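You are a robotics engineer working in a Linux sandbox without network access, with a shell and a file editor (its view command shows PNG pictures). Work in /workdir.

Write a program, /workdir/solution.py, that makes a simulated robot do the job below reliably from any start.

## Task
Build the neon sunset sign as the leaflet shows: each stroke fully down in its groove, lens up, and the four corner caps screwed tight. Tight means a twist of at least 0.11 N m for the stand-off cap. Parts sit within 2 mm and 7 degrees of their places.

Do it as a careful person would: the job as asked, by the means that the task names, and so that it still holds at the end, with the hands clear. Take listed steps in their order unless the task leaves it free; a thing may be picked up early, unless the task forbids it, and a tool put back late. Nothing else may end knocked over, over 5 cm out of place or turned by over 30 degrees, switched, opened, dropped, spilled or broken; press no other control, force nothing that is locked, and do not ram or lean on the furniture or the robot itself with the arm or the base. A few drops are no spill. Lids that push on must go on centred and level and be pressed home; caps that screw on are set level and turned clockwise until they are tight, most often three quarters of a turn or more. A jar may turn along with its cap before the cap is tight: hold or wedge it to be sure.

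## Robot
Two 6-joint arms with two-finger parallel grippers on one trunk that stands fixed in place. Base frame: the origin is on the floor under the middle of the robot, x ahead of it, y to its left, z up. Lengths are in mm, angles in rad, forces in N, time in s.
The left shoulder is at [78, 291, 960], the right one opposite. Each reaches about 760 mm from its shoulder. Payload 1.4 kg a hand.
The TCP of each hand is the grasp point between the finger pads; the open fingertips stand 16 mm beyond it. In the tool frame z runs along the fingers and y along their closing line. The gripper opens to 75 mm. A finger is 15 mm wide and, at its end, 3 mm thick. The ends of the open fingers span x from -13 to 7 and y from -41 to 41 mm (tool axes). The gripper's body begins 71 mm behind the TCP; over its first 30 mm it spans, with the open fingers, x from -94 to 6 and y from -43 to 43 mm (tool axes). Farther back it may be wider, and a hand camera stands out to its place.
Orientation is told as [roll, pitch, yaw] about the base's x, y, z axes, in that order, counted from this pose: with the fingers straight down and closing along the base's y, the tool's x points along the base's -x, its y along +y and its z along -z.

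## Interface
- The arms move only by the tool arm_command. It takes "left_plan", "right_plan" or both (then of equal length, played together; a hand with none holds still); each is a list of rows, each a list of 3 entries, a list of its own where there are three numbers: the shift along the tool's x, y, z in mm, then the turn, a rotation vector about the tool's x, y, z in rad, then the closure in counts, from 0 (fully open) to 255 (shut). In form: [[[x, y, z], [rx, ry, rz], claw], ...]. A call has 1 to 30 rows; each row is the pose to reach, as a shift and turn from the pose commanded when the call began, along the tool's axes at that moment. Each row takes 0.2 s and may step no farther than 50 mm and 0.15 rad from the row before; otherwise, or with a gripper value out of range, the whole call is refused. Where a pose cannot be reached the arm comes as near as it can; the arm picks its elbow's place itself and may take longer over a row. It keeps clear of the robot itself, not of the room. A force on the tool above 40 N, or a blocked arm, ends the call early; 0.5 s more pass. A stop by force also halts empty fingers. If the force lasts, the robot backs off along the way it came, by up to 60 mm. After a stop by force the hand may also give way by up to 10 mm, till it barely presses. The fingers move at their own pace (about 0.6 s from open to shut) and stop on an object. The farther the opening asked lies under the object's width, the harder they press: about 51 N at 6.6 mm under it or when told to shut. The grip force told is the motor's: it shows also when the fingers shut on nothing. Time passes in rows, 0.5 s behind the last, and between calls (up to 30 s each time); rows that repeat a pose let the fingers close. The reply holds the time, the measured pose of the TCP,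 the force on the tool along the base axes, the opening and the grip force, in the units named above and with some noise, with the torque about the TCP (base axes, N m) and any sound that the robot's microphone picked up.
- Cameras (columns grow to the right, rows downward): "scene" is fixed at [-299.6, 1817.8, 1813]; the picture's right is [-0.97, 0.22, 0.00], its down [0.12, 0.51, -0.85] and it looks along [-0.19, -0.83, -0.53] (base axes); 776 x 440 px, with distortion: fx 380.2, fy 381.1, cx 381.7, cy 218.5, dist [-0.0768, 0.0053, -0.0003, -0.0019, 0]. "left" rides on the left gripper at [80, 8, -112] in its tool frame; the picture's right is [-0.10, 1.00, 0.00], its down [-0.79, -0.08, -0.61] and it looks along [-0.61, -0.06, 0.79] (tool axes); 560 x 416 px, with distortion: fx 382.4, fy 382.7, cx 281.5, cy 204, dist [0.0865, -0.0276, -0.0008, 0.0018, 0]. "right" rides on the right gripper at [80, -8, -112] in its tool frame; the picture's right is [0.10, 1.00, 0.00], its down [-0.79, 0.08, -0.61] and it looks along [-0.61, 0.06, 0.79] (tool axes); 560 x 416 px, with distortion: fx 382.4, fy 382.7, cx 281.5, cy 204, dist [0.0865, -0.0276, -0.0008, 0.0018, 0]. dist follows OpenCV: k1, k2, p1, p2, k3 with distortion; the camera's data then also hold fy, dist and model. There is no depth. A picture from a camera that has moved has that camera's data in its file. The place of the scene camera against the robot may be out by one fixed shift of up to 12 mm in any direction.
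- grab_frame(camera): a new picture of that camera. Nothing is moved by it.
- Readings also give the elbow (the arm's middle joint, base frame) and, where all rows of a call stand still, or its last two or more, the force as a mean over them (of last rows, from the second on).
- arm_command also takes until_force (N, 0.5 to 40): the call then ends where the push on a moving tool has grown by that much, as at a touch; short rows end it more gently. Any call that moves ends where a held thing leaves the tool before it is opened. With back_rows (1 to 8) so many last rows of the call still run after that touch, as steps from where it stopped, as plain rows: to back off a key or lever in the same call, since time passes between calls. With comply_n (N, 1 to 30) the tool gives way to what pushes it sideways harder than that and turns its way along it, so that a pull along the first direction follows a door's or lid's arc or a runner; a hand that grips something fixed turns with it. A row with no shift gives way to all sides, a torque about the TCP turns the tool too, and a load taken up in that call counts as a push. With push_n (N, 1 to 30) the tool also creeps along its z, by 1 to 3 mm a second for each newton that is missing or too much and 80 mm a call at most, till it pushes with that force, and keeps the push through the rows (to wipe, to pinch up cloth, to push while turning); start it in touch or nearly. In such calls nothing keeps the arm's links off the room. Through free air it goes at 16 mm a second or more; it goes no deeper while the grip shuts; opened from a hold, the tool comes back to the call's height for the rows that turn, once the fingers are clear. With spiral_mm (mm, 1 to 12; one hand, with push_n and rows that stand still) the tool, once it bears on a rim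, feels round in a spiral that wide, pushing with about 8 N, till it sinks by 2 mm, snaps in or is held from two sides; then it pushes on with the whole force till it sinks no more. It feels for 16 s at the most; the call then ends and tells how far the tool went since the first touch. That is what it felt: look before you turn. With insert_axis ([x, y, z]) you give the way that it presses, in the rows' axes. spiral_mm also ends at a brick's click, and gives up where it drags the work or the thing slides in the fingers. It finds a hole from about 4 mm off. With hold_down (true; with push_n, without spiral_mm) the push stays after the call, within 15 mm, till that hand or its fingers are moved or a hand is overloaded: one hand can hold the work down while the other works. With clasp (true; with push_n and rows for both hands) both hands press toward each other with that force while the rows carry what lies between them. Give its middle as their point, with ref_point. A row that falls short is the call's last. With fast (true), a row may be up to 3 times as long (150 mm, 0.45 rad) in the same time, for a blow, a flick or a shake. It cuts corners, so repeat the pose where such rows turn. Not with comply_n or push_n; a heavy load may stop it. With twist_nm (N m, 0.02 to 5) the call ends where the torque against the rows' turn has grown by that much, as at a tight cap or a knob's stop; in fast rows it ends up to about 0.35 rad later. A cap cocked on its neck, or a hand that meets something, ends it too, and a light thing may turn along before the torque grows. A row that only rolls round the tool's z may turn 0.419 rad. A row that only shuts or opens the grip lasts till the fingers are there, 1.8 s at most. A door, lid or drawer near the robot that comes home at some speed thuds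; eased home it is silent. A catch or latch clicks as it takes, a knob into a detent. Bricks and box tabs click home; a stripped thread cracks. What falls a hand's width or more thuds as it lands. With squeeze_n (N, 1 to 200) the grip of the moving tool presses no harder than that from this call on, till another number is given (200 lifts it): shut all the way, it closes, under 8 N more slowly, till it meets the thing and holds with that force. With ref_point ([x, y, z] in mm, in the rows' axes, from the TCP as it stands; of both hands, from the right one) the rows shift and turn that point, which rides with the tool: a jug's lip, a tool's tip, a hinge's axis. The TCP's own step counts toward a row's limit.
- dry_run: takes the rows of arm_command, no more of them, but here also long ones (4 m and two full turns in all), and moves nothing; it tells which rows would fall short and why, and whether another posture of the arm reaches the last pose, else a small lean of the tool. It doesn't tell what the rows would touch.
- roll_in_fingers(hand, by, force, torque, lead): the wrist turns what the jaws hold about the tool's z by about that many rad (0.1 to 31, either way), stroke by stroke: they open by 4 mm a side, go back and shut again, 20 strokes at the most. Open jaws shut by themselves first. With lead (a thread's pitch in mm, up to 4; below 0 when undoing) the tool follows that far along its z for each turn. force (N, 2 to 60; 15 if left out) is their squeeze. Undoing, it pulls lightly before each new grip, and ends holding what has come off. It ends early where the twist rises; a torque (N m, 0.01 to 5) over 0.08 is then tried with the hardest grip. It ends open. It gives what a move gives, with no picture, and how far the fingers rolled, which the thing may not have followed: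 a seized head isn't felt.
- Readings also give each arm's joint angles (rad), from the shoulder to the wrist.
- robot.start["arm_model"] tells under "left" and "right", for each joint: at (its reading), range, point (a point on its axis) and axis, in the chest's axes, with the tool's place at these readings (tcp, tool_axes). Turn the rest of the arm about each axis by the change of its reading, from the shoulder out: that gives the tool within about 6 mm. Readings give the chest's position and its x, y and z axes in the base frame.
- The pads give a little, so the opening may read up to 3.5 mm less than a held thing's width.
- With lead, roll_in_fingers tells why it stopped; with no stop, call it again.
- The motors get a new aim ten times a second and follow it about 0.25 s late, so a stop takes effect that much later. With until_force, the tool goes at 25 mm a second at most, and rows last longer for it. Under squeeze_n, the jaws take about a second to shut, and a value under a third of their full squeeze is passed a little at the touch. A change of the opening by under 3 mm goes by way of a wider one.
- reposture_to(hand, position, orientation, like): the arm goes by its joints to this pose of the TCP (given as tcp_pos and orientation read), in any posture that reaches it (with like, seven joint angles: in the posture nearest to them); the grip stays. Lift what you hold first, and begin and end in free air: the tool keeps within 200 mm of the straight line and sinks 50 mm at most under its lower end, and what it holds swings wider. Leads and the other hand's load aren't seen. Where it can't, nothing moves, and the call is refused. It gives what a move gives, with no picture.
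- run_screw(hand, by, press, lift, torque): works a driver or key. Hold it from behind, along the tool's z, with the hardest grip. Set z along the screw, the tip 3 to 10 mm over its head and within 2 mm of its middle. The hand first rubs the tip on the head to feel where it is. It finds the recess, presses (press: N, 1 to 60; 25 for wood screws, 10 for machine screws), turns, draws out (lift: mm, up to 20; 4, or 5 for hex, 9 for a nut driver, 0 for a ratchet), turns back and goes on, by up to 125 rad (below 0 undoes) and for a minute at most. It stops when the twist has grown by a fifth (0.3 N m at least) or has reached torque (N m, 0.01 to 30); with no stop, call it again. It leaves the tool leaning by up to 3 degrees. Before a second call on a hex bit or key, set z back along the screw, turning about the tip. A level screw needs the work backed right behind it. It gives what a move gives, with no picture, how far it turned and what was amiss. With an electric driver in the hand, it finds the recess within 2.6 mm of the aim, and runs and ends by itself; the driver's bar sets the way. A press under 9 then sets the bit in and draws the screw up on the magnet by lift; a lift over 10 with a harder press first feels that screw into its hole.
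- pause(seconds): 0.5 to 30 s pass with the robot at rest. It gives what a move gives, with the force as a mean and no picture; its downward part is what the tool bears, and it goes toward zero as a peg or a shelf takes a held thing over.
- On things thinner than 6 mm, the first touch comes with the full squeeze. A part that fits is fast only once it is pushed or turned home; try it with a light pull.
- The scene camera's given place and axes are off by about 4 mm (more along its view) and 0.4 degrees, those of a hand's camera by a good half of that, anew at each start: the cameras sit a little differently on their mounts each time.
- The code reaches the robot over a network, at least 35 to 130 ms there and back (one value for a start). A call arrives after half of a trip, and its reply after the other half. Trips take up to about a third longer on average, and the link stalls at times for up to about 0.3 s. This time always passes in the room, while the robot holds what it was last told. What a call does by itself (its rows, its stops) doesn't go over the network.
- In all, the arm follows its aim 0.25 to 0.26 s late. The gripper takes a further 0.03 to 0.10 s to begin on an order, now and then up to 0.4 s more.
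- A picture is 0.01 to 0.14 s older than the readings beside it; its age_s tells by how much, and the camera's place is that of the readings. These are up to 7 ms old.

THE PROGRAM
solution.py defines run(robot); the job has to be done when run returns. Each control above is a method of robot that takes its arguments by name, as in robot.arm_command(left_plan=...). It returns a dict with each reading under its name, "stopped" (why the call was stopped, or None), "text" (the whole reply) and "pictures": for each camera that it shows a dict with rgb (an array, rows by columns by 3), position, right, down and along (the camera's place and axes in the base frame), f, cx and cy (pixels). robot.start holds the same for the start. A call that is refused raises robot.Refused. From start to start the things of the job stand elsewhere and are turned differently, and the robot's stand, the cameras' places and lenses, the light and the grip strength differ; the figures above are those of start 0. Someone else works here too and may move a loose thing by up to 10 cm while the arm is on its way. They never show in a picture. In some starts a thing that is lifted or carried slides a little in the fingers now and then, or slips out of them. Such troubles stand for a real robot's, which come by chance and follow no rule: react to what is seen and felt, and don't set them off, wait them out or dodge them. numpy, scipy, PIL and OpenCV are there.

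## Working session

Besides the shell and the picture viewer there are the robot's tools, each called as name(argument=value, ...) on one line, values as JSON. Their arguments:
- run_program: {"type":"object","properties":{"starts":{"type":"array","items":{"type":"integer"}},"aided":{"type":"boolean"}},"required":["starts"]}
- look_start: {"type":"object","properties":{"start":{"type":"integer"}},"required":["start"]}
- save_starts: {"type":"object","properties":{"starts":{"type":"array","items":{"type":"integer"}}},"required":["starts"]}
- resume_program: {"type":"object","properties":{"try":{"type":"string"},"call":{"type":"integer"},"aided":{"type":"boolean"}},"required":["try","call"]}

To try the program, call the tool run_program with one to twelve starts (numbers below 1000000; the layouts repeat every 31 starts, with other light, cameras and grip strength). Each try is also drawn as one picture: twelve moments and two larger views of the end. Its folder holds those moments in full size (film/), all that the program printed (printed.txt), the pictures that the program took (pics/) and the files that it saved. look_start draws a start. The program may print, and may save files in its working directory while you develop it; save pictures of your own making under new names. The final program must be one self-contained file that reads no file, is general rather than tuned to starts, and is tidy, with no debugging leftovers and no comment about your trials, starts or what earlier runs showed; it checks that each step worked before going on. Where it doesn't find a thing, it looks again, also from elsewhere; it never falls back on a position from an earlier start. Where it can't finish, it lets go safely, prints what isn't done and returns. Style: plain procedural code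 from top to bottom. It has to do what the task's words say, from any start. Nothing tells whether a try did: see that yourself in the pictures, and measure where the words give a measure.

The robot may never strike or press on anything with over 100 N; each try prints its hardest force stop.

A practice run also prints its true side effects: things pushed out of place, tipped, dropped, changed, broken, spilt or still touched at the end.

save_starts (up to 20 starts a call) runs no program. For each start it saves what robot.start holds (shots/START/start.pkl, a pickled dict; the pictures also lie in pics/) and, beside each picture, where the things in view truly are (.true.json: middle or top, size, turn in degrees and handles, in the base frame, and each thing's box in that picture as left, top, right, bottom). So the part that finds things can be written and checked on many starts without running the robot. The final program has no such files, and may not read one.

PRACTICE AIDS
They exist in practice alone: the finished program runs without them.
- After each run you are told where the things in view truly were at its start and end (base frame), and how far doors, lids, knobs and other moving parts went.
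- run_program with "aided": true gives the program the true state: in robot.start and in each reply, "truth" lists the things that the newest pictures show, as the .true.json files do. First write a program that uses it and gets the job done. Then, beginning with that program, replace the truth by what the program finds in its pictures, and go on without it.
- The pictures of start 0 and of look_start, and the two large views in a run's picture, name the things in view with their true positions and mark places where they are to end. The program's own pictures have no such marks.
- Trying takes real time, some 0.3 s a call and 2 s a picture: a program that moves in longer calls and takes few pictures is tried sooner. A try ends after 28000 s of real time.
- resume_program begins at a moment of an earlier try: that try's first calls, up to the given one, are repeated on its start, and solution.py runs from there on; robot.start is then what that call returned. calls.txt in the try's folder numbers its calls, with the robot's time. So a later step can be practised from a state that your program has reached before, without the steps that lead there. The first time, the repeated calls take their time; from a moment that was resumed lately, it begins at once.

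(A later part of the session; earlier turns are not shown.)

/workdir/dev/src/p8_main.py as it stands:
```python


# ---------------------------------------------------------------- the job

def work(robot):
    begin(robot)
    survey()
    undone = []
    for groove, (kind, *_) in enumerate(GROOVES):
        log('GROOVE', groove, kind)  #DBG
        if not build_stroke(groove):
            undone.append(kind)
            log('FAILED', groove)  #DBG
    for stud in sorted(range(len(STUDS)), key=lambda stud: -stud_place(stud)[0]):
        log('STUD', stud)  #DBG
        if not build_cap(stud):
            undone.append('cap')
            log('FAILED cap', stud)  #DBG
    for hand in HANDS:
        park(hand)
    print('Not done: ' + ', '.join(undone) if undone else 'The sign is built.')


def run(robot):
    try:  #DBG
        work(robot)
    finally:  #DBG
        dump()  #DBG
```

```bash
cd /workdir/dev; ls -la . src; wc -l src/*; cat mk.sh; cat src/p1_geom.py
```

```text
.:
total 428
drwxr-xr-x 4 agent agent  4096 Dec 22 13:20 .
drwxr-xr-x 7 agent agent  4096 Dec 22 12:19 ..
-rw-r--r-- 1 agent agent 12689 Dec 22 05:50 ba.pkl
-rw-r--r-- 1 agent agent  1711 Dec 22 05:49 ba.py
-rw-r--r-- 1 agent agent  5438 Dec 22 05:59 base0.py
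-rw-r--r-- 1 agent agent  2901 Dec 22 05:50 board0.py
-rw-r--r-- 1 agent agent  1503 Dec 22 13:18 bview.py
-rw-r--r-- 1 agent agent  1208 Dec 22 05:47 cam0.py
-rw-r--r-- 1 agent agent  1944 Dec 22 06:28 fake.py
-rw-r--r-- 1 agent agent  3810 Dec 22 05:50 fitb.py
-rw-r--r-- 1 agent agent  1840 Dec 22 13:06 ins.py
-rw-r--r-- 1 agent agent  2422 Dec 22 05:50 kerr.py
-rw-r--r-- 1 agent agent  1188 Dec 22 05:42 kin0.py
-rw-r--r-- 1 agent agent  2525 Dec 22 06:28 ld.py
-rw-r--r-- 1 agent agent 95065 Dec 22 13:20 lib.py
-rw-r--r-- 1 agent agent 94143 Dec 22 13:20 lib_old.py
-rwxr-xr-x 1 agent agent   178 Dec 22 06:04 mk.sh
-rw-r--r-- 1 agent agent  1219 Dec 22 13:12 moved.py
-rw-r--r-- 1 agent agent 12107 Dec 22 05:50 poses0.pkl
-rw-r--r-- 1 agent agent  2675 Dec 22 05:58 reach.py
-rw-r--r-- 1 agent agent   739 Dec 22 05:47 sheet.py
drwxr-xr-x 2 agent agent  4096 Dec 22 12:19 src
drwxr-xr-x 2 agent agent  4096 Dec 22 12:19 src_v1
-rw-r--r-- 1 agent agent  1619 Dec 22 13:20 t.py
-rw-r--r-- 1 agent agent   612 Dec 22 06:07 t1.py
-rw-r--r-- 1 agent agent  1498 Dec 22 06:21 t10.py
-rw-r--r-- 1 agent agent   808 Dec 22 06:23 t11.py
-rw-r--r-- 1 agent agent   671 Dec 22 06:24 t12.py
-rw-r--r-- 1 agent agent   940 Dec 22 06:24 t13.py
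-rw-r--r-- 1 agent agent  1207 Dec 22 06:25 t14.py
-rw-r--r-- 1 agent agent   526 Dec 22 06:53 t15.py
-rw-r--r-- 1 agent agent   721 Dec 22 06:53 t16.py
-rw-r--r-- 1 agent agent  1233 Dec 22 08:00 t17.py
-rw-r--r-- 1 agent agent   943 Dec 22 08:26 t18.py
-rw-r--r-- 1 agent agent   684 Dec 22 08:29 t19.py
-rw-r--r-- 1 agent agent  1485 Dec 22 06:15 t2.py
-rw-r--r-- 1 agent agent   931 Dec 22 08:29 t20.py
-rw-r--r-- 1 agent agent   749 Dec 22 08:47 t21.py
-rw-r--r-- 1 agent agent  1701 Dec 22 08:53 t22.py
-rw-r--r-- 1 agent agent  2627 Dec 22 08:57 t23.py
-rw-r--r-- 1 agent agent  1149 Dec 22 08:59 t24.py
-rw-r--r-- 1 agent agent   554 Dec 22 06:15 t3.py
-rw-r--r-- 1 agent agent  1591 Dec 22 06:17 t4.py
-rw-r--r-- 1 agent agent   923 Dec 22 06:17 t5.py
-rw-r--r-- 1 agent agent   962 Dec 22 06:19 t6.py
-rw-r--r-- 1 agent agent   856 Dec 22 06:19 t7.py
-rw-r--r-- 1 agent agent  2895 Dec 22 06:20 t8.py
-rw-r--r-- 1 agent agent  1451 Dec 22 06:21 t9.py
-rw-r--r-- 1 agent agent   805 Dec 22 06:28 x_first.py
-rw-r--r-- 1 agent agent  6879 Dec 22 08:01 x_ins.py
-rw-r--r-- 1 agent agent  9458 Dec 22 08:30 x_ins2.py
-rw-r--r-- 1 agent agent  2109 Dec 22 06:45 x_servo.py
-rw-r--r-- 1 agent agent  2714 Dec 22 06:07 x_survey.py

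src:
total 124
drwxr-xr-x 2 agent agent  4096 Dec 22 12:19 .
drwxr-xr-x 4 agent agent  4096 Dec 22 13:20 ..
-rw-r--r-- 1 agent agent  2276 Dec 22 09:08 dbg.py
-rw-r--r-- 1 agent agent 13686 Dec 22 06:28 p1_geom.py
-rw-r--r-- 1 agent agent 13991 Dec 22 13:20 p2_board.py
-rw-r--r-- 1 agent agent 11402 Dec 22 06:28 p3_parts.py
-rw-r--r-- 1 agent agent  5207 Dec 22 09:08 p4_motion.py
-rw-r--r-- 1 agent agent 20860 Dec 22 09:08 p5_plan.py
-rw-r--r-- 1 agent agent  5199 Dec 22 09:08 p6_survey.py
-rw-r--r-- 1 agent agent 22444 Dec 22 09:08 p7_work.py
-rw-r--r-- 1 agent agent   778 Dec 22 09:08 p8_main.py
   33 src/dbg.py
  352 src/p1_geom.py
  265 src/p2_board.py
  222 src/p3_parts.py
  128 src/p4_motion.py
  418 src/p5_plan.py
  115 src/p6_survey.py
  499 src/p7_work.py
   28 src/p8_main.py
 2060 total
#!/bin/bash
# usage: mk.sh main.py  -> builds solution.py and dev/lib.py
cd /workdir/dev
cat src/p[1-7]_*.py src/dbg.py > lib.py
cat lib.py ${1:-src/p8_main.py} > ../solution.py
"""Builds the neon sunset sign: sixteen strokes into their grooves, then four screw caps.

The arms' readings are some degrees off, so the grooved board serves as a calibration
target.  Every grasp and every insertion is aimed with the hand's own camera and is
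checked in a picture afterwards.  Lengths are in mm; poses are 4 x 4 matrices.
"""
import math

import cv2
import numpy as np
from scipy.ndimage import map_coordinates
from scipy.optimize import least_squares
from scipy.spatial.transform import Rotation

# ---------------------------------------------------------------- poses

FINGERS_DOWN = np.diag([-1.0, 1.0, -1.0])


def pose(place=(0, 0, 0), turn=(0, 0, 0)):
    """The pose with this place and this rotation vector."""
    T = np.eye(4)
    T[:3, :3] = cv2.Rodrigues(np.array(turn, float))[0]
    T[:3, 3] = place
    return T


def flat_pose(x, y, z, yaw):
    return pose((x, y, z), (0, 0, yaw))


def inverse(T):
    out = np.eye(4)
    out[:3, :3] = T[:3, :3].T
    out[:3, 3] = -T[:3, 3] @ T[:3, :3]
    return out


def apply(T, points):
    return np.asarray(points, float) @ T[:3, :3].T + T[:3, 3]


def turn_of(T):
    return Rotation.from_matrix(T[:3, :3]).as_rotvec()


def yaw_of(T):
    return math.atan2(T[1, 0], T[0, 0])


def lean_of(T):
    """The angle in degrees between a pose's z axis and the upright."""
    return math.degrees(math.acos(np.clip(T[2, 2], -1, 1)))


def wrap(angle):
    return (angle + math.pi) % (2 * math.pi) - math.pi


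def norm(vectors):
    return np.linalg.norm(vectors, axis=-1)


def unit(vectors):
    return vectors / (norm(vectors)[..., None] + 1e-9)


def shifted(T, shift):
    return pose(shift) @ T


def raised(T, height):
    return shifted(T, (0, 0, height))


def turned(T, turn, about):
    """The pose T turned by a rotation vector (base axes) about a point."""
    return pose(about, turn) @ pose(-np.asarray(about, float)) @ T


def blend(A, B, share):
    step = inverse(A) @ B
    return A @ pose(step[:3, 3] * share, turn_of(step) * share)


def tool_pose(tip, yaw, tilt, side=0.0):
    """The TCP's pose with the fingertips at tip, leaning by tilt toward the heading yaw."""
    T = pose(tip, (0, 0, yaw)) @ pose(turn=(0, -tilt, 0)) @ pose(turn=(side, 0, 0))
    T[:3, :3] = T[:3, :3] @ FINGERS_DOWN
    return T @ pose(-TIP)


# ---------------------------------------------------------------- the kit

TABLE_Z = 740.0
BOARD_Z = 770.0
BOARD_HALF = np.array([170.0, 120.0])
GROOVE_DEPTH = 4.4
GROOVE_HALF_WIDTH = 4.5
STUDS = np.array([[-153.0, -103.0], [153.0, -103.0], [-153.0, 103.0], [153.0, 103.0]])
STUD_HEIGHT = 9.7
CAP_RADIUS, CAP_TOP_RADIUS, CAP_HEIGHT = 11.4, 9.5, 14.0
STROKE_HEIGHT = 15.0
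PROFILE = np.array([[3.2, 0], [4, 1.3], [4, 11], [3.46, 13], [2, 14.46], [0, 15],
                    [-2, 14.46], [-3.46, 13], [-4, 11], [-4, 1.3], [-3.2, 0]])
SUNK_PROFILE = np.vstack([[[3.9, 3.7], [4, 3.9]], PROFILE[2:-2], [[-4, 3.9], [-3.9, 3.7]]])


def rounded(corners, radius):
    """A polyline with its corners rounded."""
    corners = np.array(corners, float)
    line = [corners[0]]
    for a, b, c in zip(corners, corners[1:], corners[2:]):
        u, v = unit(a - b), unit(c - b)
        half = math.acos(u @ v) / 2
        middle = b + unit(u + v) * radius / math.sin(half)
        first = b + u * radius / math.tan(half) - middle
        sweep = (2 * half - math.pi) * np.sign(u[0] * v[1] - u[1] * v[0])
        angles = math.atan2(first[1], first[0]) + np.linspace(0, sweep, 9)
        line += list(middle + radius * np.c_[np.cos(angles), np.sin(angles)])
    return np.array(line + [corners[-1]])


def wave(half_length, swing):
    x = np.linspace(-1, 1, 41)
    return np.c_[half_length * x, swing * np.sin(math.pi * x)]


def arc(radius):
    angles = np.linspace(math.pi + 0.012, -0.012, 41)
    return radius * np.c_[np.cos(angles), np.sin(angles)]


# Each groove's middle line; its stroke is half a millimetre shorter at either end.
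LINES = {
    'sun': arc(35.9),
    'ray': np.array([[-17.5, 0], [17.5, 0]]),
    'hull': rounded([[-13.3, 22.5], [0, 0], [64.05, 0], [81.2, 21.85]], 9.9),
    'mainsail': rounded([[0, 74.45], [0, 0], [53.95, 0], [21.75, 58.35]], 7.3),
    'jib': rounded([[40.25, 60.4], [0, 0], [38.45, 0]], 7.1),
    'long wave': wave(40.35, 4.85),
    'short wave': wave(28.35, 3.4),
    'gull': rounded([[-21.45, 16.2], [0, 0], [21.45, 16.2]], 9.3),
}
LINE_MIDDLES = {kind: (line.min(0) + line.max(0)) / 2 for kind, line in LINES.items()}
REVERSIBLE = ('ray', 'long wave', 'short wave')

# The grooves in the leaflet's order: kind, x, y and degrees in the board's frame.
GROOVES = [
    ('sun', -65.9, -20.0, 0.1),
    ('ray', -134.45, 2.3, 162), ('ray', -108.25, 38.35, 126), ('ray', -65.9, 52.05, 90),
    ('ray', -23.6, 38.3, 54), ('ray', 2.55, 2.3, 18),
    ('hull', 59.25, -35.0, 0.4), ('mainsail', 96.05, 8.0, 0), ('jib', 36.05, 8.0, 0),
    ('long wave', -99.8, -63.95, -0.35), ('long wave', 0.15, -63.95, -0.35),
    ('long wave', 100.1, -63.95, -0.35),
    ('short wave', -49.95, -97.95, -0.45), ('short wave', 49.95, -97.95, -0.45),
    ('gull', -110.65, 79.2, 8.1), ('gull', 6.5, 77.2, -10.0),
]


def line_length(kind):
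    return norm(np.diff(LINES[kind], axis=0)).sum()


def along_line(kind, distances):
    """Points and tangents at these distances along a stroke, about the stroke's middle."""
    line = LINES[kind] - LINE_MIDDLES[kind]
    run = np.r_[0, np.cumsum(norm(np.diff(line, axis=0)))]

    def at(d):
        return np.c_[np.interp(d, run, line[:, 0]), np.interp(d, run, line[:, 1])]

    return at(distances), unit(at(distances + 1.0) - at(distances - 1.0))


def seat_of(groove):
    """The pose, in the board's frame, of a stroke that is fully down in this groove."""
    kind, x, y, degrees = GROOVES[groove]
    return flat_pose(x, y, -GROOVE_DEPTH, math.radians(degrees)) @ pose((*LINE_MIDDLES[kind], 0))


def stroke_mesh(kind, profile=PROFILE):
    """Rings of surface points along a stroke; the stroke's foot is at z = 0."""
    length = line_length(kind)
    points, tangents = along_line(kind, np.linspace(0.5, length - 0.5, int(length / 2.5)))
    across = tangents[:, ::-1] * [-1, 1]
    flat = points[:, None] + across[:, None] * profile[None, :, :1]
    return np.dstack([flat, np.broadcast_to(profile[:, 1], flat.shape[:2])])


def board_edges():
    """Points, outward normals and groove numbers (-1: the rim) of the board's edges."""
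    points, normals, owners = [], [], []
    for groove, (kind, *_) in enumerate(GROOVES):
        length, seat = line_length(kind), seat_of(groove)
        middle, tangents = along_line(kind, np.linspace(2, length - 2, int(length / 3)))
        across = tangents[:, ::-1] * [-1, 1]
        ends, outward = along_line(kind, np.array([0, length]))
        outward = outward * [[-1], [1]]
        beside = 1.3 * outward[:, ::-1] * [-1, 1]
        local = np.vstack([middle + GROOVE_HALF_WIDTH * across, middle - GROOVE_HALF_WIDTH * across,
                           ends + beside, ends - beside])
        points.append(local @ seat[:2, :2].T + seat[:2, 3])
        normals.append(np.vstack([across, -across, outward, outward]) @ seat[:2, :2].T)
        owners += [groove] * len(local)
    run = np.linspace(-0.97, 0.97, 40)[:, None]
    for normal in np.array([[1.0, 0], [-1, 0], [0, 1], [0, -1]]):
        points.append((normal + run * normal[::-1]) * BOARD_HALF)
        normals.append(np.tile(normal, (len(run), 1)))
        owners += [-1] * len(run)
    return np.vstack(points), np.vstack(normals), np.array(owners)


def cap_mesh():
    angles = np.linspace(0, 2 * math.pi, 16, endpoint=False)
    return np.array([np.c_[CAP_RADIUS * np.cos(angles), CAP_RADIUS * np.sin(angles), np.full(16, z)]
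                     for z in (0, CAP_HEIGHT - 1)])


MESHES = {**{kind: stroke_mesh(kind) for kind in LINES}, 'cap': cap_mesh()}
EDGE_POINTS, EDGE_NORMALS, EDGE_OWNERS = board_edges()

# ---------------------------------------------------------------- the arms

HANDS = ('left', 'right')
SIDE = {'left': 1, 'right': -1}
OTHER = {'left': 'right', 'right': 'left'}
SHOULDER = {hand: np.array([60.0, 300.0 * SIDE[hand], 960.0]) for hand in HANDS}
UPPER_ARM, FOREARM, FOREARM_BEND = 264.0, math.hypot(245, 60), math.atan2(60, 245)
SHOULDER_REACH, WRIST_DROP = 20.0, 74.0
WRIST_IN_TOOL = np.array([-44.0, 0.0, -166.3])
JOINT_LOW = np.array([-2.58, -1.535, 0.035, -1.535, 0.035, -2.059])
JOINT_HIGH = np.array([3.01, 2.059, 3.054, 1.535, 3.106, 2.059])
TIP = np.array([0.0, 0.0, 16.0])
FULL_OPENING = 75.0


def camera_mount(hand):
    T = pose((79.6, 7.8 * SIDE[hand], -112.2))
    ahead = unit(np.array([-0.6092, -0.0597 * SIDE[hand], 0.7907]))
    right = np.array([-0.0975 * SIDE[hand], 0.9952, 0.0])
    right = unit(right - ahead * (ahead @ right))
    T[:3, :3] = np.c_[right, np.cross(ahead, right), ahead]
    return T


MOUNT = {hand: camera_mount(hand) for hand in HANDS}


def forward(hand, joints):
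    """The TCP's pose(s) at these joint angles."""
    q, s = np.asarray(joints, float), SIDE[hand]
    heading, elbow = -s * q[..., 0], q[..., 1] + q[..., 2] - FOREARM_BEND
    pitch = q[..., 1] + q[..., 2] + q[..., 3] - math.pi
    out = (SHOULDER_REACH + UPPER_ARM * np.sin(q[..., 1]) + FOREARM * np.sin(elbow)
           - WRIST_DROP * np.sin(pitch))
    up = UPPER_ARM * np.cos(q[..., 1]) + FOREARM * np.cos(elbow) - WRIST_DROP * np.cos(pitch)
    wrist = np.stack([pitch, s * (q[..., 4] - math.pi / 2), s * q[..., 5]], -1)
    axes = (Rotation.from_rotvec(heading[..., None] * [0, 0, 1])
            * Rotation.from_euler('YXZ', wrist)).as_matrix() @ FINGERS_DOWN
    T = np.zeros(q.shape[:-1] + (4, 4))
    T[..., :3, :3], T[..., 3, 3] = axes, 1
    T[..., :3, 3] = (SHOULDER[hand] + np.stack([out * np.cos(heading), out * np.sin(heading), up], -1)
                     - axes @ WRIST_IN_TOOL)
    return T


def backward(hand, T):
    """The joint angles for the TCP's pose(s); out of reach, the elbow comes out straight."""
    s, axes = SIDE[hand], T[..., :3, :3] @ FINGERS_DOWN
    wrist = T[..., :3, 3] + T[..., :3, :3] @ WRIST_IN_TOOL - SHOULDER[hand]
    heading = np.arctan2(wrist[..., 1], wrist[..., 0])
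    cos, sin = np.cos(heading)[..., None], np.sin(heading)[..., None]
    ahead = cos * axes[..., 0, :] + sin * axes[..., 1, :]
    beside = cos * axes[..., 1, :] - sin * axes[..., 0, :]
    pitch = np.arctan2(ahead[..., 2], axes[..., 2, 2])
    out = np.hypot(wrist[..., 0], wrist[..., 1]) - SHOULDER_REACH + WRIST_DROP * np.sin(pitch)
    up = wrist[..., 2] + WRIST_DROP * np.cos(pitch)
    span = np.hypot(out, up)
    at_shoulder = (UPPER_ARM ** 2 + span ** 2 - FOREARM ** 2) / (2 * UPPER_ARM * span)
    at_elbow = (UPPER_ARM ** 2 + FOREARM ** 2 - span ** 2) / (2 * UPPER_ARM * FOREARM)
    shoulder = math.pi / 2 - np.arctan2(up, out) - np.arccos(np.clip(at_shoulder, -1, 1))
    elbow = math.pi + FOREARM_BEND - np.arccos(np.clip(at_elbow, -1, 1))
    return np.stack([-s * heading, shoulder, elbow, pitch - shoulder - elbow + math.pi,
                     math.pi / 2 - s * np.arcsin(np.clip(beside[..., 2], -1, 1)),
                     s * np.arctan2(beside[..., 0], beside[..., 1])], -1)


# ---------------------------------------------------------------- what is known

# An arm's errors: six joint offsets, its base's shift, its camera's shift and turn, the sag of
# three joints and its base's lean.
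ERROR_SPREAD = np.r_[np.radians([2, 2, 2, 4, 4, 6]), [2, 2, 2], [2.5, 2.5, 2.5],
                     np.radians([0.3, 0.3, 0.3]), np.radians([0.15, 0.3, 0.2, 0.4])]
USUAL_SAG = np.radians([0.22, 0.35, 0.25])
USUAL_LEAN = math.radians(-0.75)
WRIST_PLAY = math.radians(0.1)

ARM = {}
WORLD = {}


def joint_errors(errors, joints):
    """How far the joints truly stand from their readings."""
    q = np.asarray(joints, float)
    upper, fore = np.sin(q[..., 1]), np.sin(q[..., 1] + q[..., 2] - FOREARM_BEND)
    wrist = np.sin(q[..., 1] + q[..., 2] + q[..., 3]) + 0.12 * np.cos(q[..., 5])
    sideways = np.cos(q[..., 4]) - 0.25 * np.sin(q[..., 5])
    off = np.zeros(q.shape) + errors[:6]
    off[..., 1:4] += (errors[15:18] + USUAL_SAG) * np.stack(
        [1.3 * upper + fore + 0.3 * wrist - 1.7, 1.7 * fore + 0.6 * wrist - 1.6, 1.6 * wrist], -1)
    off[..., 3] += WRIST_PLAY * np.tanh(wrist / 0.07)
    off[..., 4] += WRIST_PLAY * np.tanh(sideways / 0.08)
    return off


def base_error(hand, errors):
    return turned(pose(errors[6:9]), (0, errors[18] + USUAL_LEAN, 0), SHOULDER[hand])


def true_pose(hand, joints, errors=None):
    """Where the TCP truly is at these joint readings."""
    errors = ARM[hand]['errors'] if errors is None else errors
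    return base_error(hand, errors) @ forward(hand, joints + joint_errors(errors, joints))


def true_joints(hand, T):
    return backward(hand, inverse(base_error(hand, ARM[hand]['errors'])) @ T)


def readings_of(hand, joints):
    errors = ARM[hand]['errors']
    return joints - joint_errors(errors, joints - joint_errors(errors, joints - errors[:6]))


def readings_for(hand, T):
    """The joint readings at which the TCP truly has the pose(s) T."""
    return readings_of(hand, true_joints(hand, T))


def true_mount(hand, errors=None):
    errors = ARM[hand]['errors'] if errors is None else errors
    return shifted(MOUNT[hand], errors[9:12]) @ pose(turn=errors[12:15])


def ease(hand, T):
    """The room, in rad, that the joints have at the pose(s) T; below 0 it is out of reach."""
    joints = true_joints(hand, T)
    read = readings_of(hand, joints)
    room = np.minimum(read - JOINT_LOW, JOINT_HIGH - read).min(-1)
    elbow = np.minimum(read[..., 2], joints[..., 2])
    return np.minimum(np.minimum(room - 0.05, (elbow - 0.42) / 2), (2.75 - elbow) / 2)
```

```bash
cd /workdir/dev; cat src/p2_board.py
```

```text
# ---------------------------------------------------------------- pictures

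def make_view(hand, picture, joints, width):
    """A hand camera's picture with its lens and with the camera's pose by the calibration."""
    rgb = np.ascontiguousarray(picture['rgb'])
    view = {
        'hand': hand, 'joints': joints, 'width': width, 'rgb': rgb,
        'smooth': cv2.GaussianBlur(rgb.astype(np.float32), (0, 0), 0.6),
        'lens': np.array([[picture['f'], 0, picture['cx']],
                          [0, picture.get('fy', picture['f']), picture['cy']], [0, 0, 1]]),
        'dist': np.array(picture.get('dist', np.zeros(5)), float),
        'camera': true_pose(hand, joints) @ true_mount(hand),
    }
    view['free'] = free_of_hand(view)
    return view


def to_pixels(view, points):
    """The pixels of points that are given in the camera's frame."""
    depth = np.maximum(points[..., 2], 1e-3)
    x, y = points[..., 0] / depth, points[..., 1] / depth
    k1, k2, p1, p2, k3 = view['dist']
    r2 = np.minimum(x * x + y * y, 2.0)
    radial = 1 + r2 * (k1 + r2 * (k2 + r2 * k3))
    x, y = np.clip(x, -5, 5), np.clip(y, -5, 5)
    lens = view['lens']
    return np.stack([lens[0, 0] * (x * radial + 2 * p1 * x * y + p2 * (r2 + 2 * x * x)) + lens[0, 2],
                     lens[1, 1] * (y * radial + p1 * (r2 + 2 * y * y) + 2 * p2 * x * y) + lens[1, 2]], -1)


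def project(view, points, camera=None):
    return to_pixels(view, apply(inverse(view['camera'] if camera is None else camera), points))


def on_level(view, pixels, height):
    """Where the lines of sight through these pixels meet the level at this height."""
    flat = cv2.undistortPoints(np.asarray(pixels, float).reshape(-1, 1, 2), view['lens'], view['dist'])
    sight = np.c_[flat[:, 0], np.ones(len(flat))] @ view['camera'][:3, :3].T
    eye = view['camera'][:3, 3]
    return eye + sight * ((height - eye[2]) / np.minimum(sight[:, 2], -1e-3))[:, None]


def at_pixels(mask, pixels):
    """A mask's values at these pixels; False outside of the picture."""
    x, y = np.rint(pixels[..., 0]).astype(int), np.rint(pixels[..., 1]).astype(int)
    inside = (x >= 0) & (y >= 0) & (x < mask.shape[1]) & (y < mask.shape[0])
    return inside & (mask[np.clip(y, 0, mask.shape[0] - 1), np.clip(x, 0, mask.shape[1] - 1)] > 0)


def sample(image, pixels):
    """A picture's values at a two-dimensional array of pixels."""
    pixels = pixels.astype(np.float32)
    return cv2.remap(image, pixels[..., 0], pixels[..., 1], cv2.INTER_LINEAR, borderMode=cv2.BORDER_REPLICATE)


def fill_hull(mask, pixels):
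    cv2.fillConvexPoly(mask, cv2.convexHull(np.int32(np.rint(pixels * 16))), 1, shift=4)


# A finger's cross-sections from its tip back: z, front x, back x, thickness.
FINGER = np.array([[16, 5.7, -5, 3.0], [-3, 5.7, -19, 5.5], [-18, 5.7, -30, 10.5], [-45, 6, -55, 21.0],
                   [-62, 6, -80, 25.0], [-72, 6, -94, 25.0]])
BODY_ROW = 320


def finger_points(width, side):
    return np.array([[[x, side * (0.507 * width + y), z] for x in (front, back) for y in (0, thick)]
                     for z, front, back, thick in FINGER])


def free_of_hand(view):
    """The pixels that the hand itself doesn't hide."""
    hidden = np.zeros(view['rgb'].shape[:2], np.uint8)
    for side in (1, -1):
        pixels = project(view, finger_points(view['width'], side), true_mount(view['hand']))
        for near, far in zip(pixels, pixels[1:]):
            fill_hull(hidden, np.vstack([near, far]))
    hidden[BODY_ROW:] = 1
    margin = 7 if len(ARM[view['hand']]['sights']) >= 5 else 21
    free = 1 - cv2.dilate(hidden, np.ones((margin, margin), np.uint8))
    free[:2], free[:, :2], free[:, -2:] = 0, 0, 0
    return free


def peaks(strength, offsets, reach):
    """For each row of edge strengths the offset of the best edge, and that edge's strength."""
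    best = np.argmax(strength * np.exp(-0.5 * (offsets / reach) ** 2), 1)
    inner = (best > 0) & (best < len(offsets) - 1)
    best, rows = np.clip(best, 1, len(offsets) - 2), np.arange(len(best))
    before, top, after = strength[rows, best - 1], strength[rows, best], strength[rows, best + 1]
    fine = np.clip(0.5 * (before - after) / np.minimum(before - 2 * top + after, -1e-6), -1, 1)
    return offsets[best] + fine * (offsets[1] - offsets[0]), top * inner


def robust_step(jacobian, misses, scale, stiffness=0.0, pull=0.0):
    """A least-squares step that disregards outliers, and the information behind it."""
    step = np.zeros(jacobian.shape[1])
    for _ in range(5):
        weights = 1 / (1 + ((misses + jacobian @ step) / scale) ** 2)
        information = jacobian.T @ (weights[:, None] * jacobian)
        step = -np.linalg.solve(information + stiffness + 1e-6 * np.eye(len(step)),
                                jacobian.T @ (weights * misses) + pull)
    return step, information


def edge_jacobian(view, relative, points, normals):
    """How pixels move along their normals as the points' frame shifts and turns in itself."""
    base = to_pixels(view, apply(relative, points))
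    steps = np.diag([0.1] * 3 + [0.001] * 3)
    moved = [to_pixels(view, apply(relative @ pose(s[:3], s[3:]), points)) for s in steps]
    return np.stack([((m - base) * normals).sum(1) / s.sum() for m, s in zip(moved, steps)], 1)


# ---------------------------------------------------------------- the board

def board_outline(eye):
    """The board's edges that show from this place: points, outward normals, and +1 where the inside is brighter."""
    slope = ((eye[:2] - EDGE_POINTS) * EDGE_NORMALS).sum(1) / eye[2]
    empty, wall = (EDGE_OWNERS >= 0) & ~np.isin(EDGE_OWNERS, list(WORLD['filled'])), np.abs(slope) * GROOVE_DEPTH
    floor = empty & (wall < 2 * GROOVE_HALF_WIDTH - 2.5)
    # A groove has a bright floor and dark walls; of the board's rim only the far side is sharp.
    sorts = [(floor & (slope >= 0), 0, 1), (floor & (slope < 0), -GROOVE_DEPTH, 1),
             (empty & (slope < 0) & (wall > 3), 0, -1), (empty & (slope > 0) & (wall > 2 * GROOVE_HALF_WIDTH), 0, -1),
             ((EDGE_OWNERS < 0) & (slope < 0), 0, -1)]
    points, normals, signs = (np.concatenate(column) for column in zip(*[
        (np.c_[EDGE_POINTS[chosen], np.full(chosen.sum(), z)], EDGE_NORMALS[chosen], np.full(chosen.sum(), sign))
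        for chosen, z, sign in sorts]))
    return points, np.c_[normals, np.zeros(len(normals))], signs


def measure_board(view, relative, reach, free):
    """Board edges in the picture: their points, pixel normals and how far off they lie."""
    points, outward, signs = board_outline(inverse(relative)[:3, 3])
    pixels = to_pixels(view, apply(relative, points))
    tangents = to_pixels(view, apply(relative, points + np.cross(outward, [0, 0, 0.5]))) - pixels
    normals = unit(tangents[:, ::-1] * [1, -1])
    scale = ((to_pixels(view, apply(relative, points + outward)) - pixels) * normals).sum(1)
    seen = (apply(relative, points)[:, 2] > 30) & at_pixels(free, pixels) & (np.abs(scale) > 0.5)
    if seen.sum() < 5:
        return None
    points, pixels, normals = points[seen], pixels[seen], (normals * np.sign(scale)[:, None])[seen]
    offsets = np.arange(-reach - 1, reach + 1.01, 0.5)
    profile = np.sqrt(sample(view['smooth'], pixels[:, None] + normals[:, None] * offsets[:, None]).mean(2))
    off, strength = peaks((profile[:, :-2] - profile[:, 2:]) * signs[seen, None], offsets[1:-1], reach)
    found = strength > 0.28
    return points[found], normals[found], off[found], seen.sum()


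ANYWHERE = np.diag([0.002] * 3 + [100.0] * 3)


def fit_board(view, relative, reaches=(8, 5, 3, 2, 2), stiffness=None):
    """Refines the board's pose in the camera's frame by its edges and its strokes; None if unseen."""
    bare, moved, strokes = view['free'].copy(), np.zeros(6), []
    for groove in sorted(WORLD['filled'], key=lambda groove: norm((relative @ seat_of(groove))[:3, 3])):
        strokes.append((GROOVES[groove][0], seat_of(groove), bare.copy()))
        bare[silhouette(view, GROOVES[groove][0], view['camera'] @ relative @ seat_of(groove), 3) > 0] = 0
    for reach in reaches:
        edges = measure_board(view, relative, reach, bare)
        found = [(*edges, np.ones(len(edges[0])))] if edges else []
        for kind, seat, free in strokes:
            edges = measure_thing(view, kind, relative @ seat, reach + 1, free, sunk=True)
            if edges:
                # A stroke has some play in its groove, which counts for more from close by.
                play = 1 + 220 / norm(apply(relative @ seat, edges[0][::2]))
                found.append((apply(seat, edges[0][::2]), edges[1][::2], edges[2][::2], edges[3] / 2, play))
        if sum(len(edges[0]) for edges in found) < 15:
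            return None
        points, normals, off, play = (np.concatenate([edges[k] for edges in found]) for k in (0, 1, 2, 4))
        jacobian, off = edge_jacobian(view, relative, points, normals) / play[:, None], off / play
        step, information = robust_step(jacobian, -off, max(reach / 5, 0.6), ANYWHERE if stiffness is None else stiffness,
                                        0 if stiffness is None else stiffness @ moved)
        relative, moved = relative @ pose(step[:3], step[3:]), moved + step
    hits = int((np.abs(jacobian @ step - off) < 0.8).sum())
    return {'relative': relative, 'information': information, 'hits': hits,
            'share': hits / sum(edges[3] for edges in found)}


def groove_template(yaw):
    image = np.zeros((140, 140), np.float32)
    for groove, (kind, *_) in enumerate(GROOVES):
        line = apply(pose(turn=(0, 0, yaw)) @ seat_of(groove), MESHES[kind][:, 5])[:, :2]
        cv2.polylines(image, [np.int32((line + 210) / 3 * 8)], False, 1, 2, shift=3)
    image = cv2.GaussianBlur(image, (0, 0), 1.2)
    return image - cv2.GaussianBlur(image, (0, 0), 4)


def search_board(view, middle, span, yaws):
    """Looks for the grooves' pattern within span of a place, at these yaws."""
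    run = np.arange(-span - 210, span + 210, 3.0)
    x, y = np.meshgrid(middle[0] + run, middle[1] + run)
    begun = bool(WORLD['filled'])
    pixels = project(view, np.dstack([x, y, np.full_like(x, BOARD_Z + 3 * begun)]))
    above = (np.max if begun else np.min)(sample(view['smooth'], pixels), 2)
    ground = cv2.morphologyEx(above, cv2.MORPH_OPEN, np.ones((6 + 2 * begun,) * 2, np.uint8))
    ridges = np.clip((above - ground) / (ground + 10), 0, 0.8) * at_pixels(view['free'], pixels)
    guesses = []
    for yaw in yaws:
        _, score, _, (col, row) = cv2.minMaxLoc(
            cv2.matchTemplate(ridges.astype(np.float32), groove_template(yaw), cv2.TM_CCORR))
        guesses.append((score, x[0, col] + 210, y[row, 0] + 210, yaw))
    fits = [fit_board(view, inverse(view['camera']) @ flat_pose(x, y, BOARD_Z, yaw), (12, 10, 8, 6, 4, 3, 2, 2))
            for _, x, y, yaw in sorted(guesses, reverse=True)[:6]]
    return max(filter(sound_fit, fits), key=lambda fit: fit['hits'], default=None)


def sound_fit(fit):
    return fit is not None and fit['hits'] >= 60 and fit['share'] > 0.5


# ---------------------------------------------------------------- calibration

def record_board(view, fit):
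    """Keeps a sight of the board for the calibration."""
    middle = apply(inverse(fit['relative']) @ inverse(MOUNT[view['hand']]), TIP)
    carry = np.eye(6)
    carry[:3, 3:] = -np.cross(np.eye(3), middle)
    spread = (carry @ np.linalg.inv(fit['information'] / 0.5 ** 2 + 1e-6 * np.eye(6)) @ carry.T
              + np.diag([0.6 ** 2] * 3 + [0.002 ** 2] * 3))
    ARM[view['hand']]['sights'].append({'joints': view['joints'], 'relative': fit['relative'] @ pose(middle),
                                        'middle': middle, 'whiten': np.linalg.inv(np.linalg.cholesky(spread))})


def stacked(records):
    return {key: np.array([record[key] for record in records]) for key in records[0]} if records else None


def softened(misses, scale):
    return (misses / (1 + (misses ** 2).sum(1, keepdims=True) / scale) ** 0.25).ravel()


def calibrate(marks=()):
    """Fits both arms' errors and the board's place to the sights of the board and of loose things."""
    count = len(ERROR_SPREAD)
    sights = {hand: stacked(ARM[hand]['sights']) for hand in HANDS}
    marks = {hand: stacked([mark for mark in marks if mark['hand'] == hand]) for hand in HANDS}

    def misses(x):
        from_board = inverse(flat_pose(x[-3], x[-2], BOARD_Z, x[-1] / 200))
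        out, places, things = [x[:-3]], [], []
        for hand, errors in zip(HANDS, x[:-3].reshape(2, count) * ERROR_SPREAD):
            mount = true_mount(hand, errors)
            if sights[hand]:
                gap = from_board @ true_pose(hand, sights[hand]['joints'], errors) @ mount @ sights[hand]['relative']
                miss = np.c_[gap[:, :3, 3] - sights[hand]['middle'], Rotation.from_matrix(gap[:, :3, :3]).as_rotvec()]
                out.append(softened(np.einsum('nij,nj->ni', sights[hand]['whiten'], miss), 40))
            if marks[hand]:
                cameras = true_pose(hand, marks[hand]['joints'], errors) @ mount
                eyes, lines = cameras[:, :3, 3], np.einsum('nij,nj->ni', cameras[:, :3, :3], marks[hand]['line'])
                places += list(eyes + lines * ((marks[hand]['height'] - eyes[:, 2]) / lines[:, 2])[:, None])
                things += list(marks[hand]['thing'])
        if places:
            same = np.equal.outer(things, things)
            out.append(softened((places - same @ places / same.sum(1)[:, None])[:, :2] / 1.2, 6))
        return np.concatenate(out)

    board = WORLD['board']
    start = np.r_[ARM['left']['errors'] / ERROR_SPREAD, ARM['right']['errors'] / ERROR_SPREAD,
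                  board[:2, 3], 200 * yaw_of(board)]
    x = least_squares(misses, start, max_nfev=8).x
    for hand, errors in zip(HANDS, x[:-3].reshape(2, count) * ERROR_SPREAD):
        ARM[hand]['errors'] = errors
    WORLD['board'] = flat_pose(x[-3], x[-2], BOARD_Z, x[-1] / 200)
    WORLD['misses'] = misses(x)  #DBG
```

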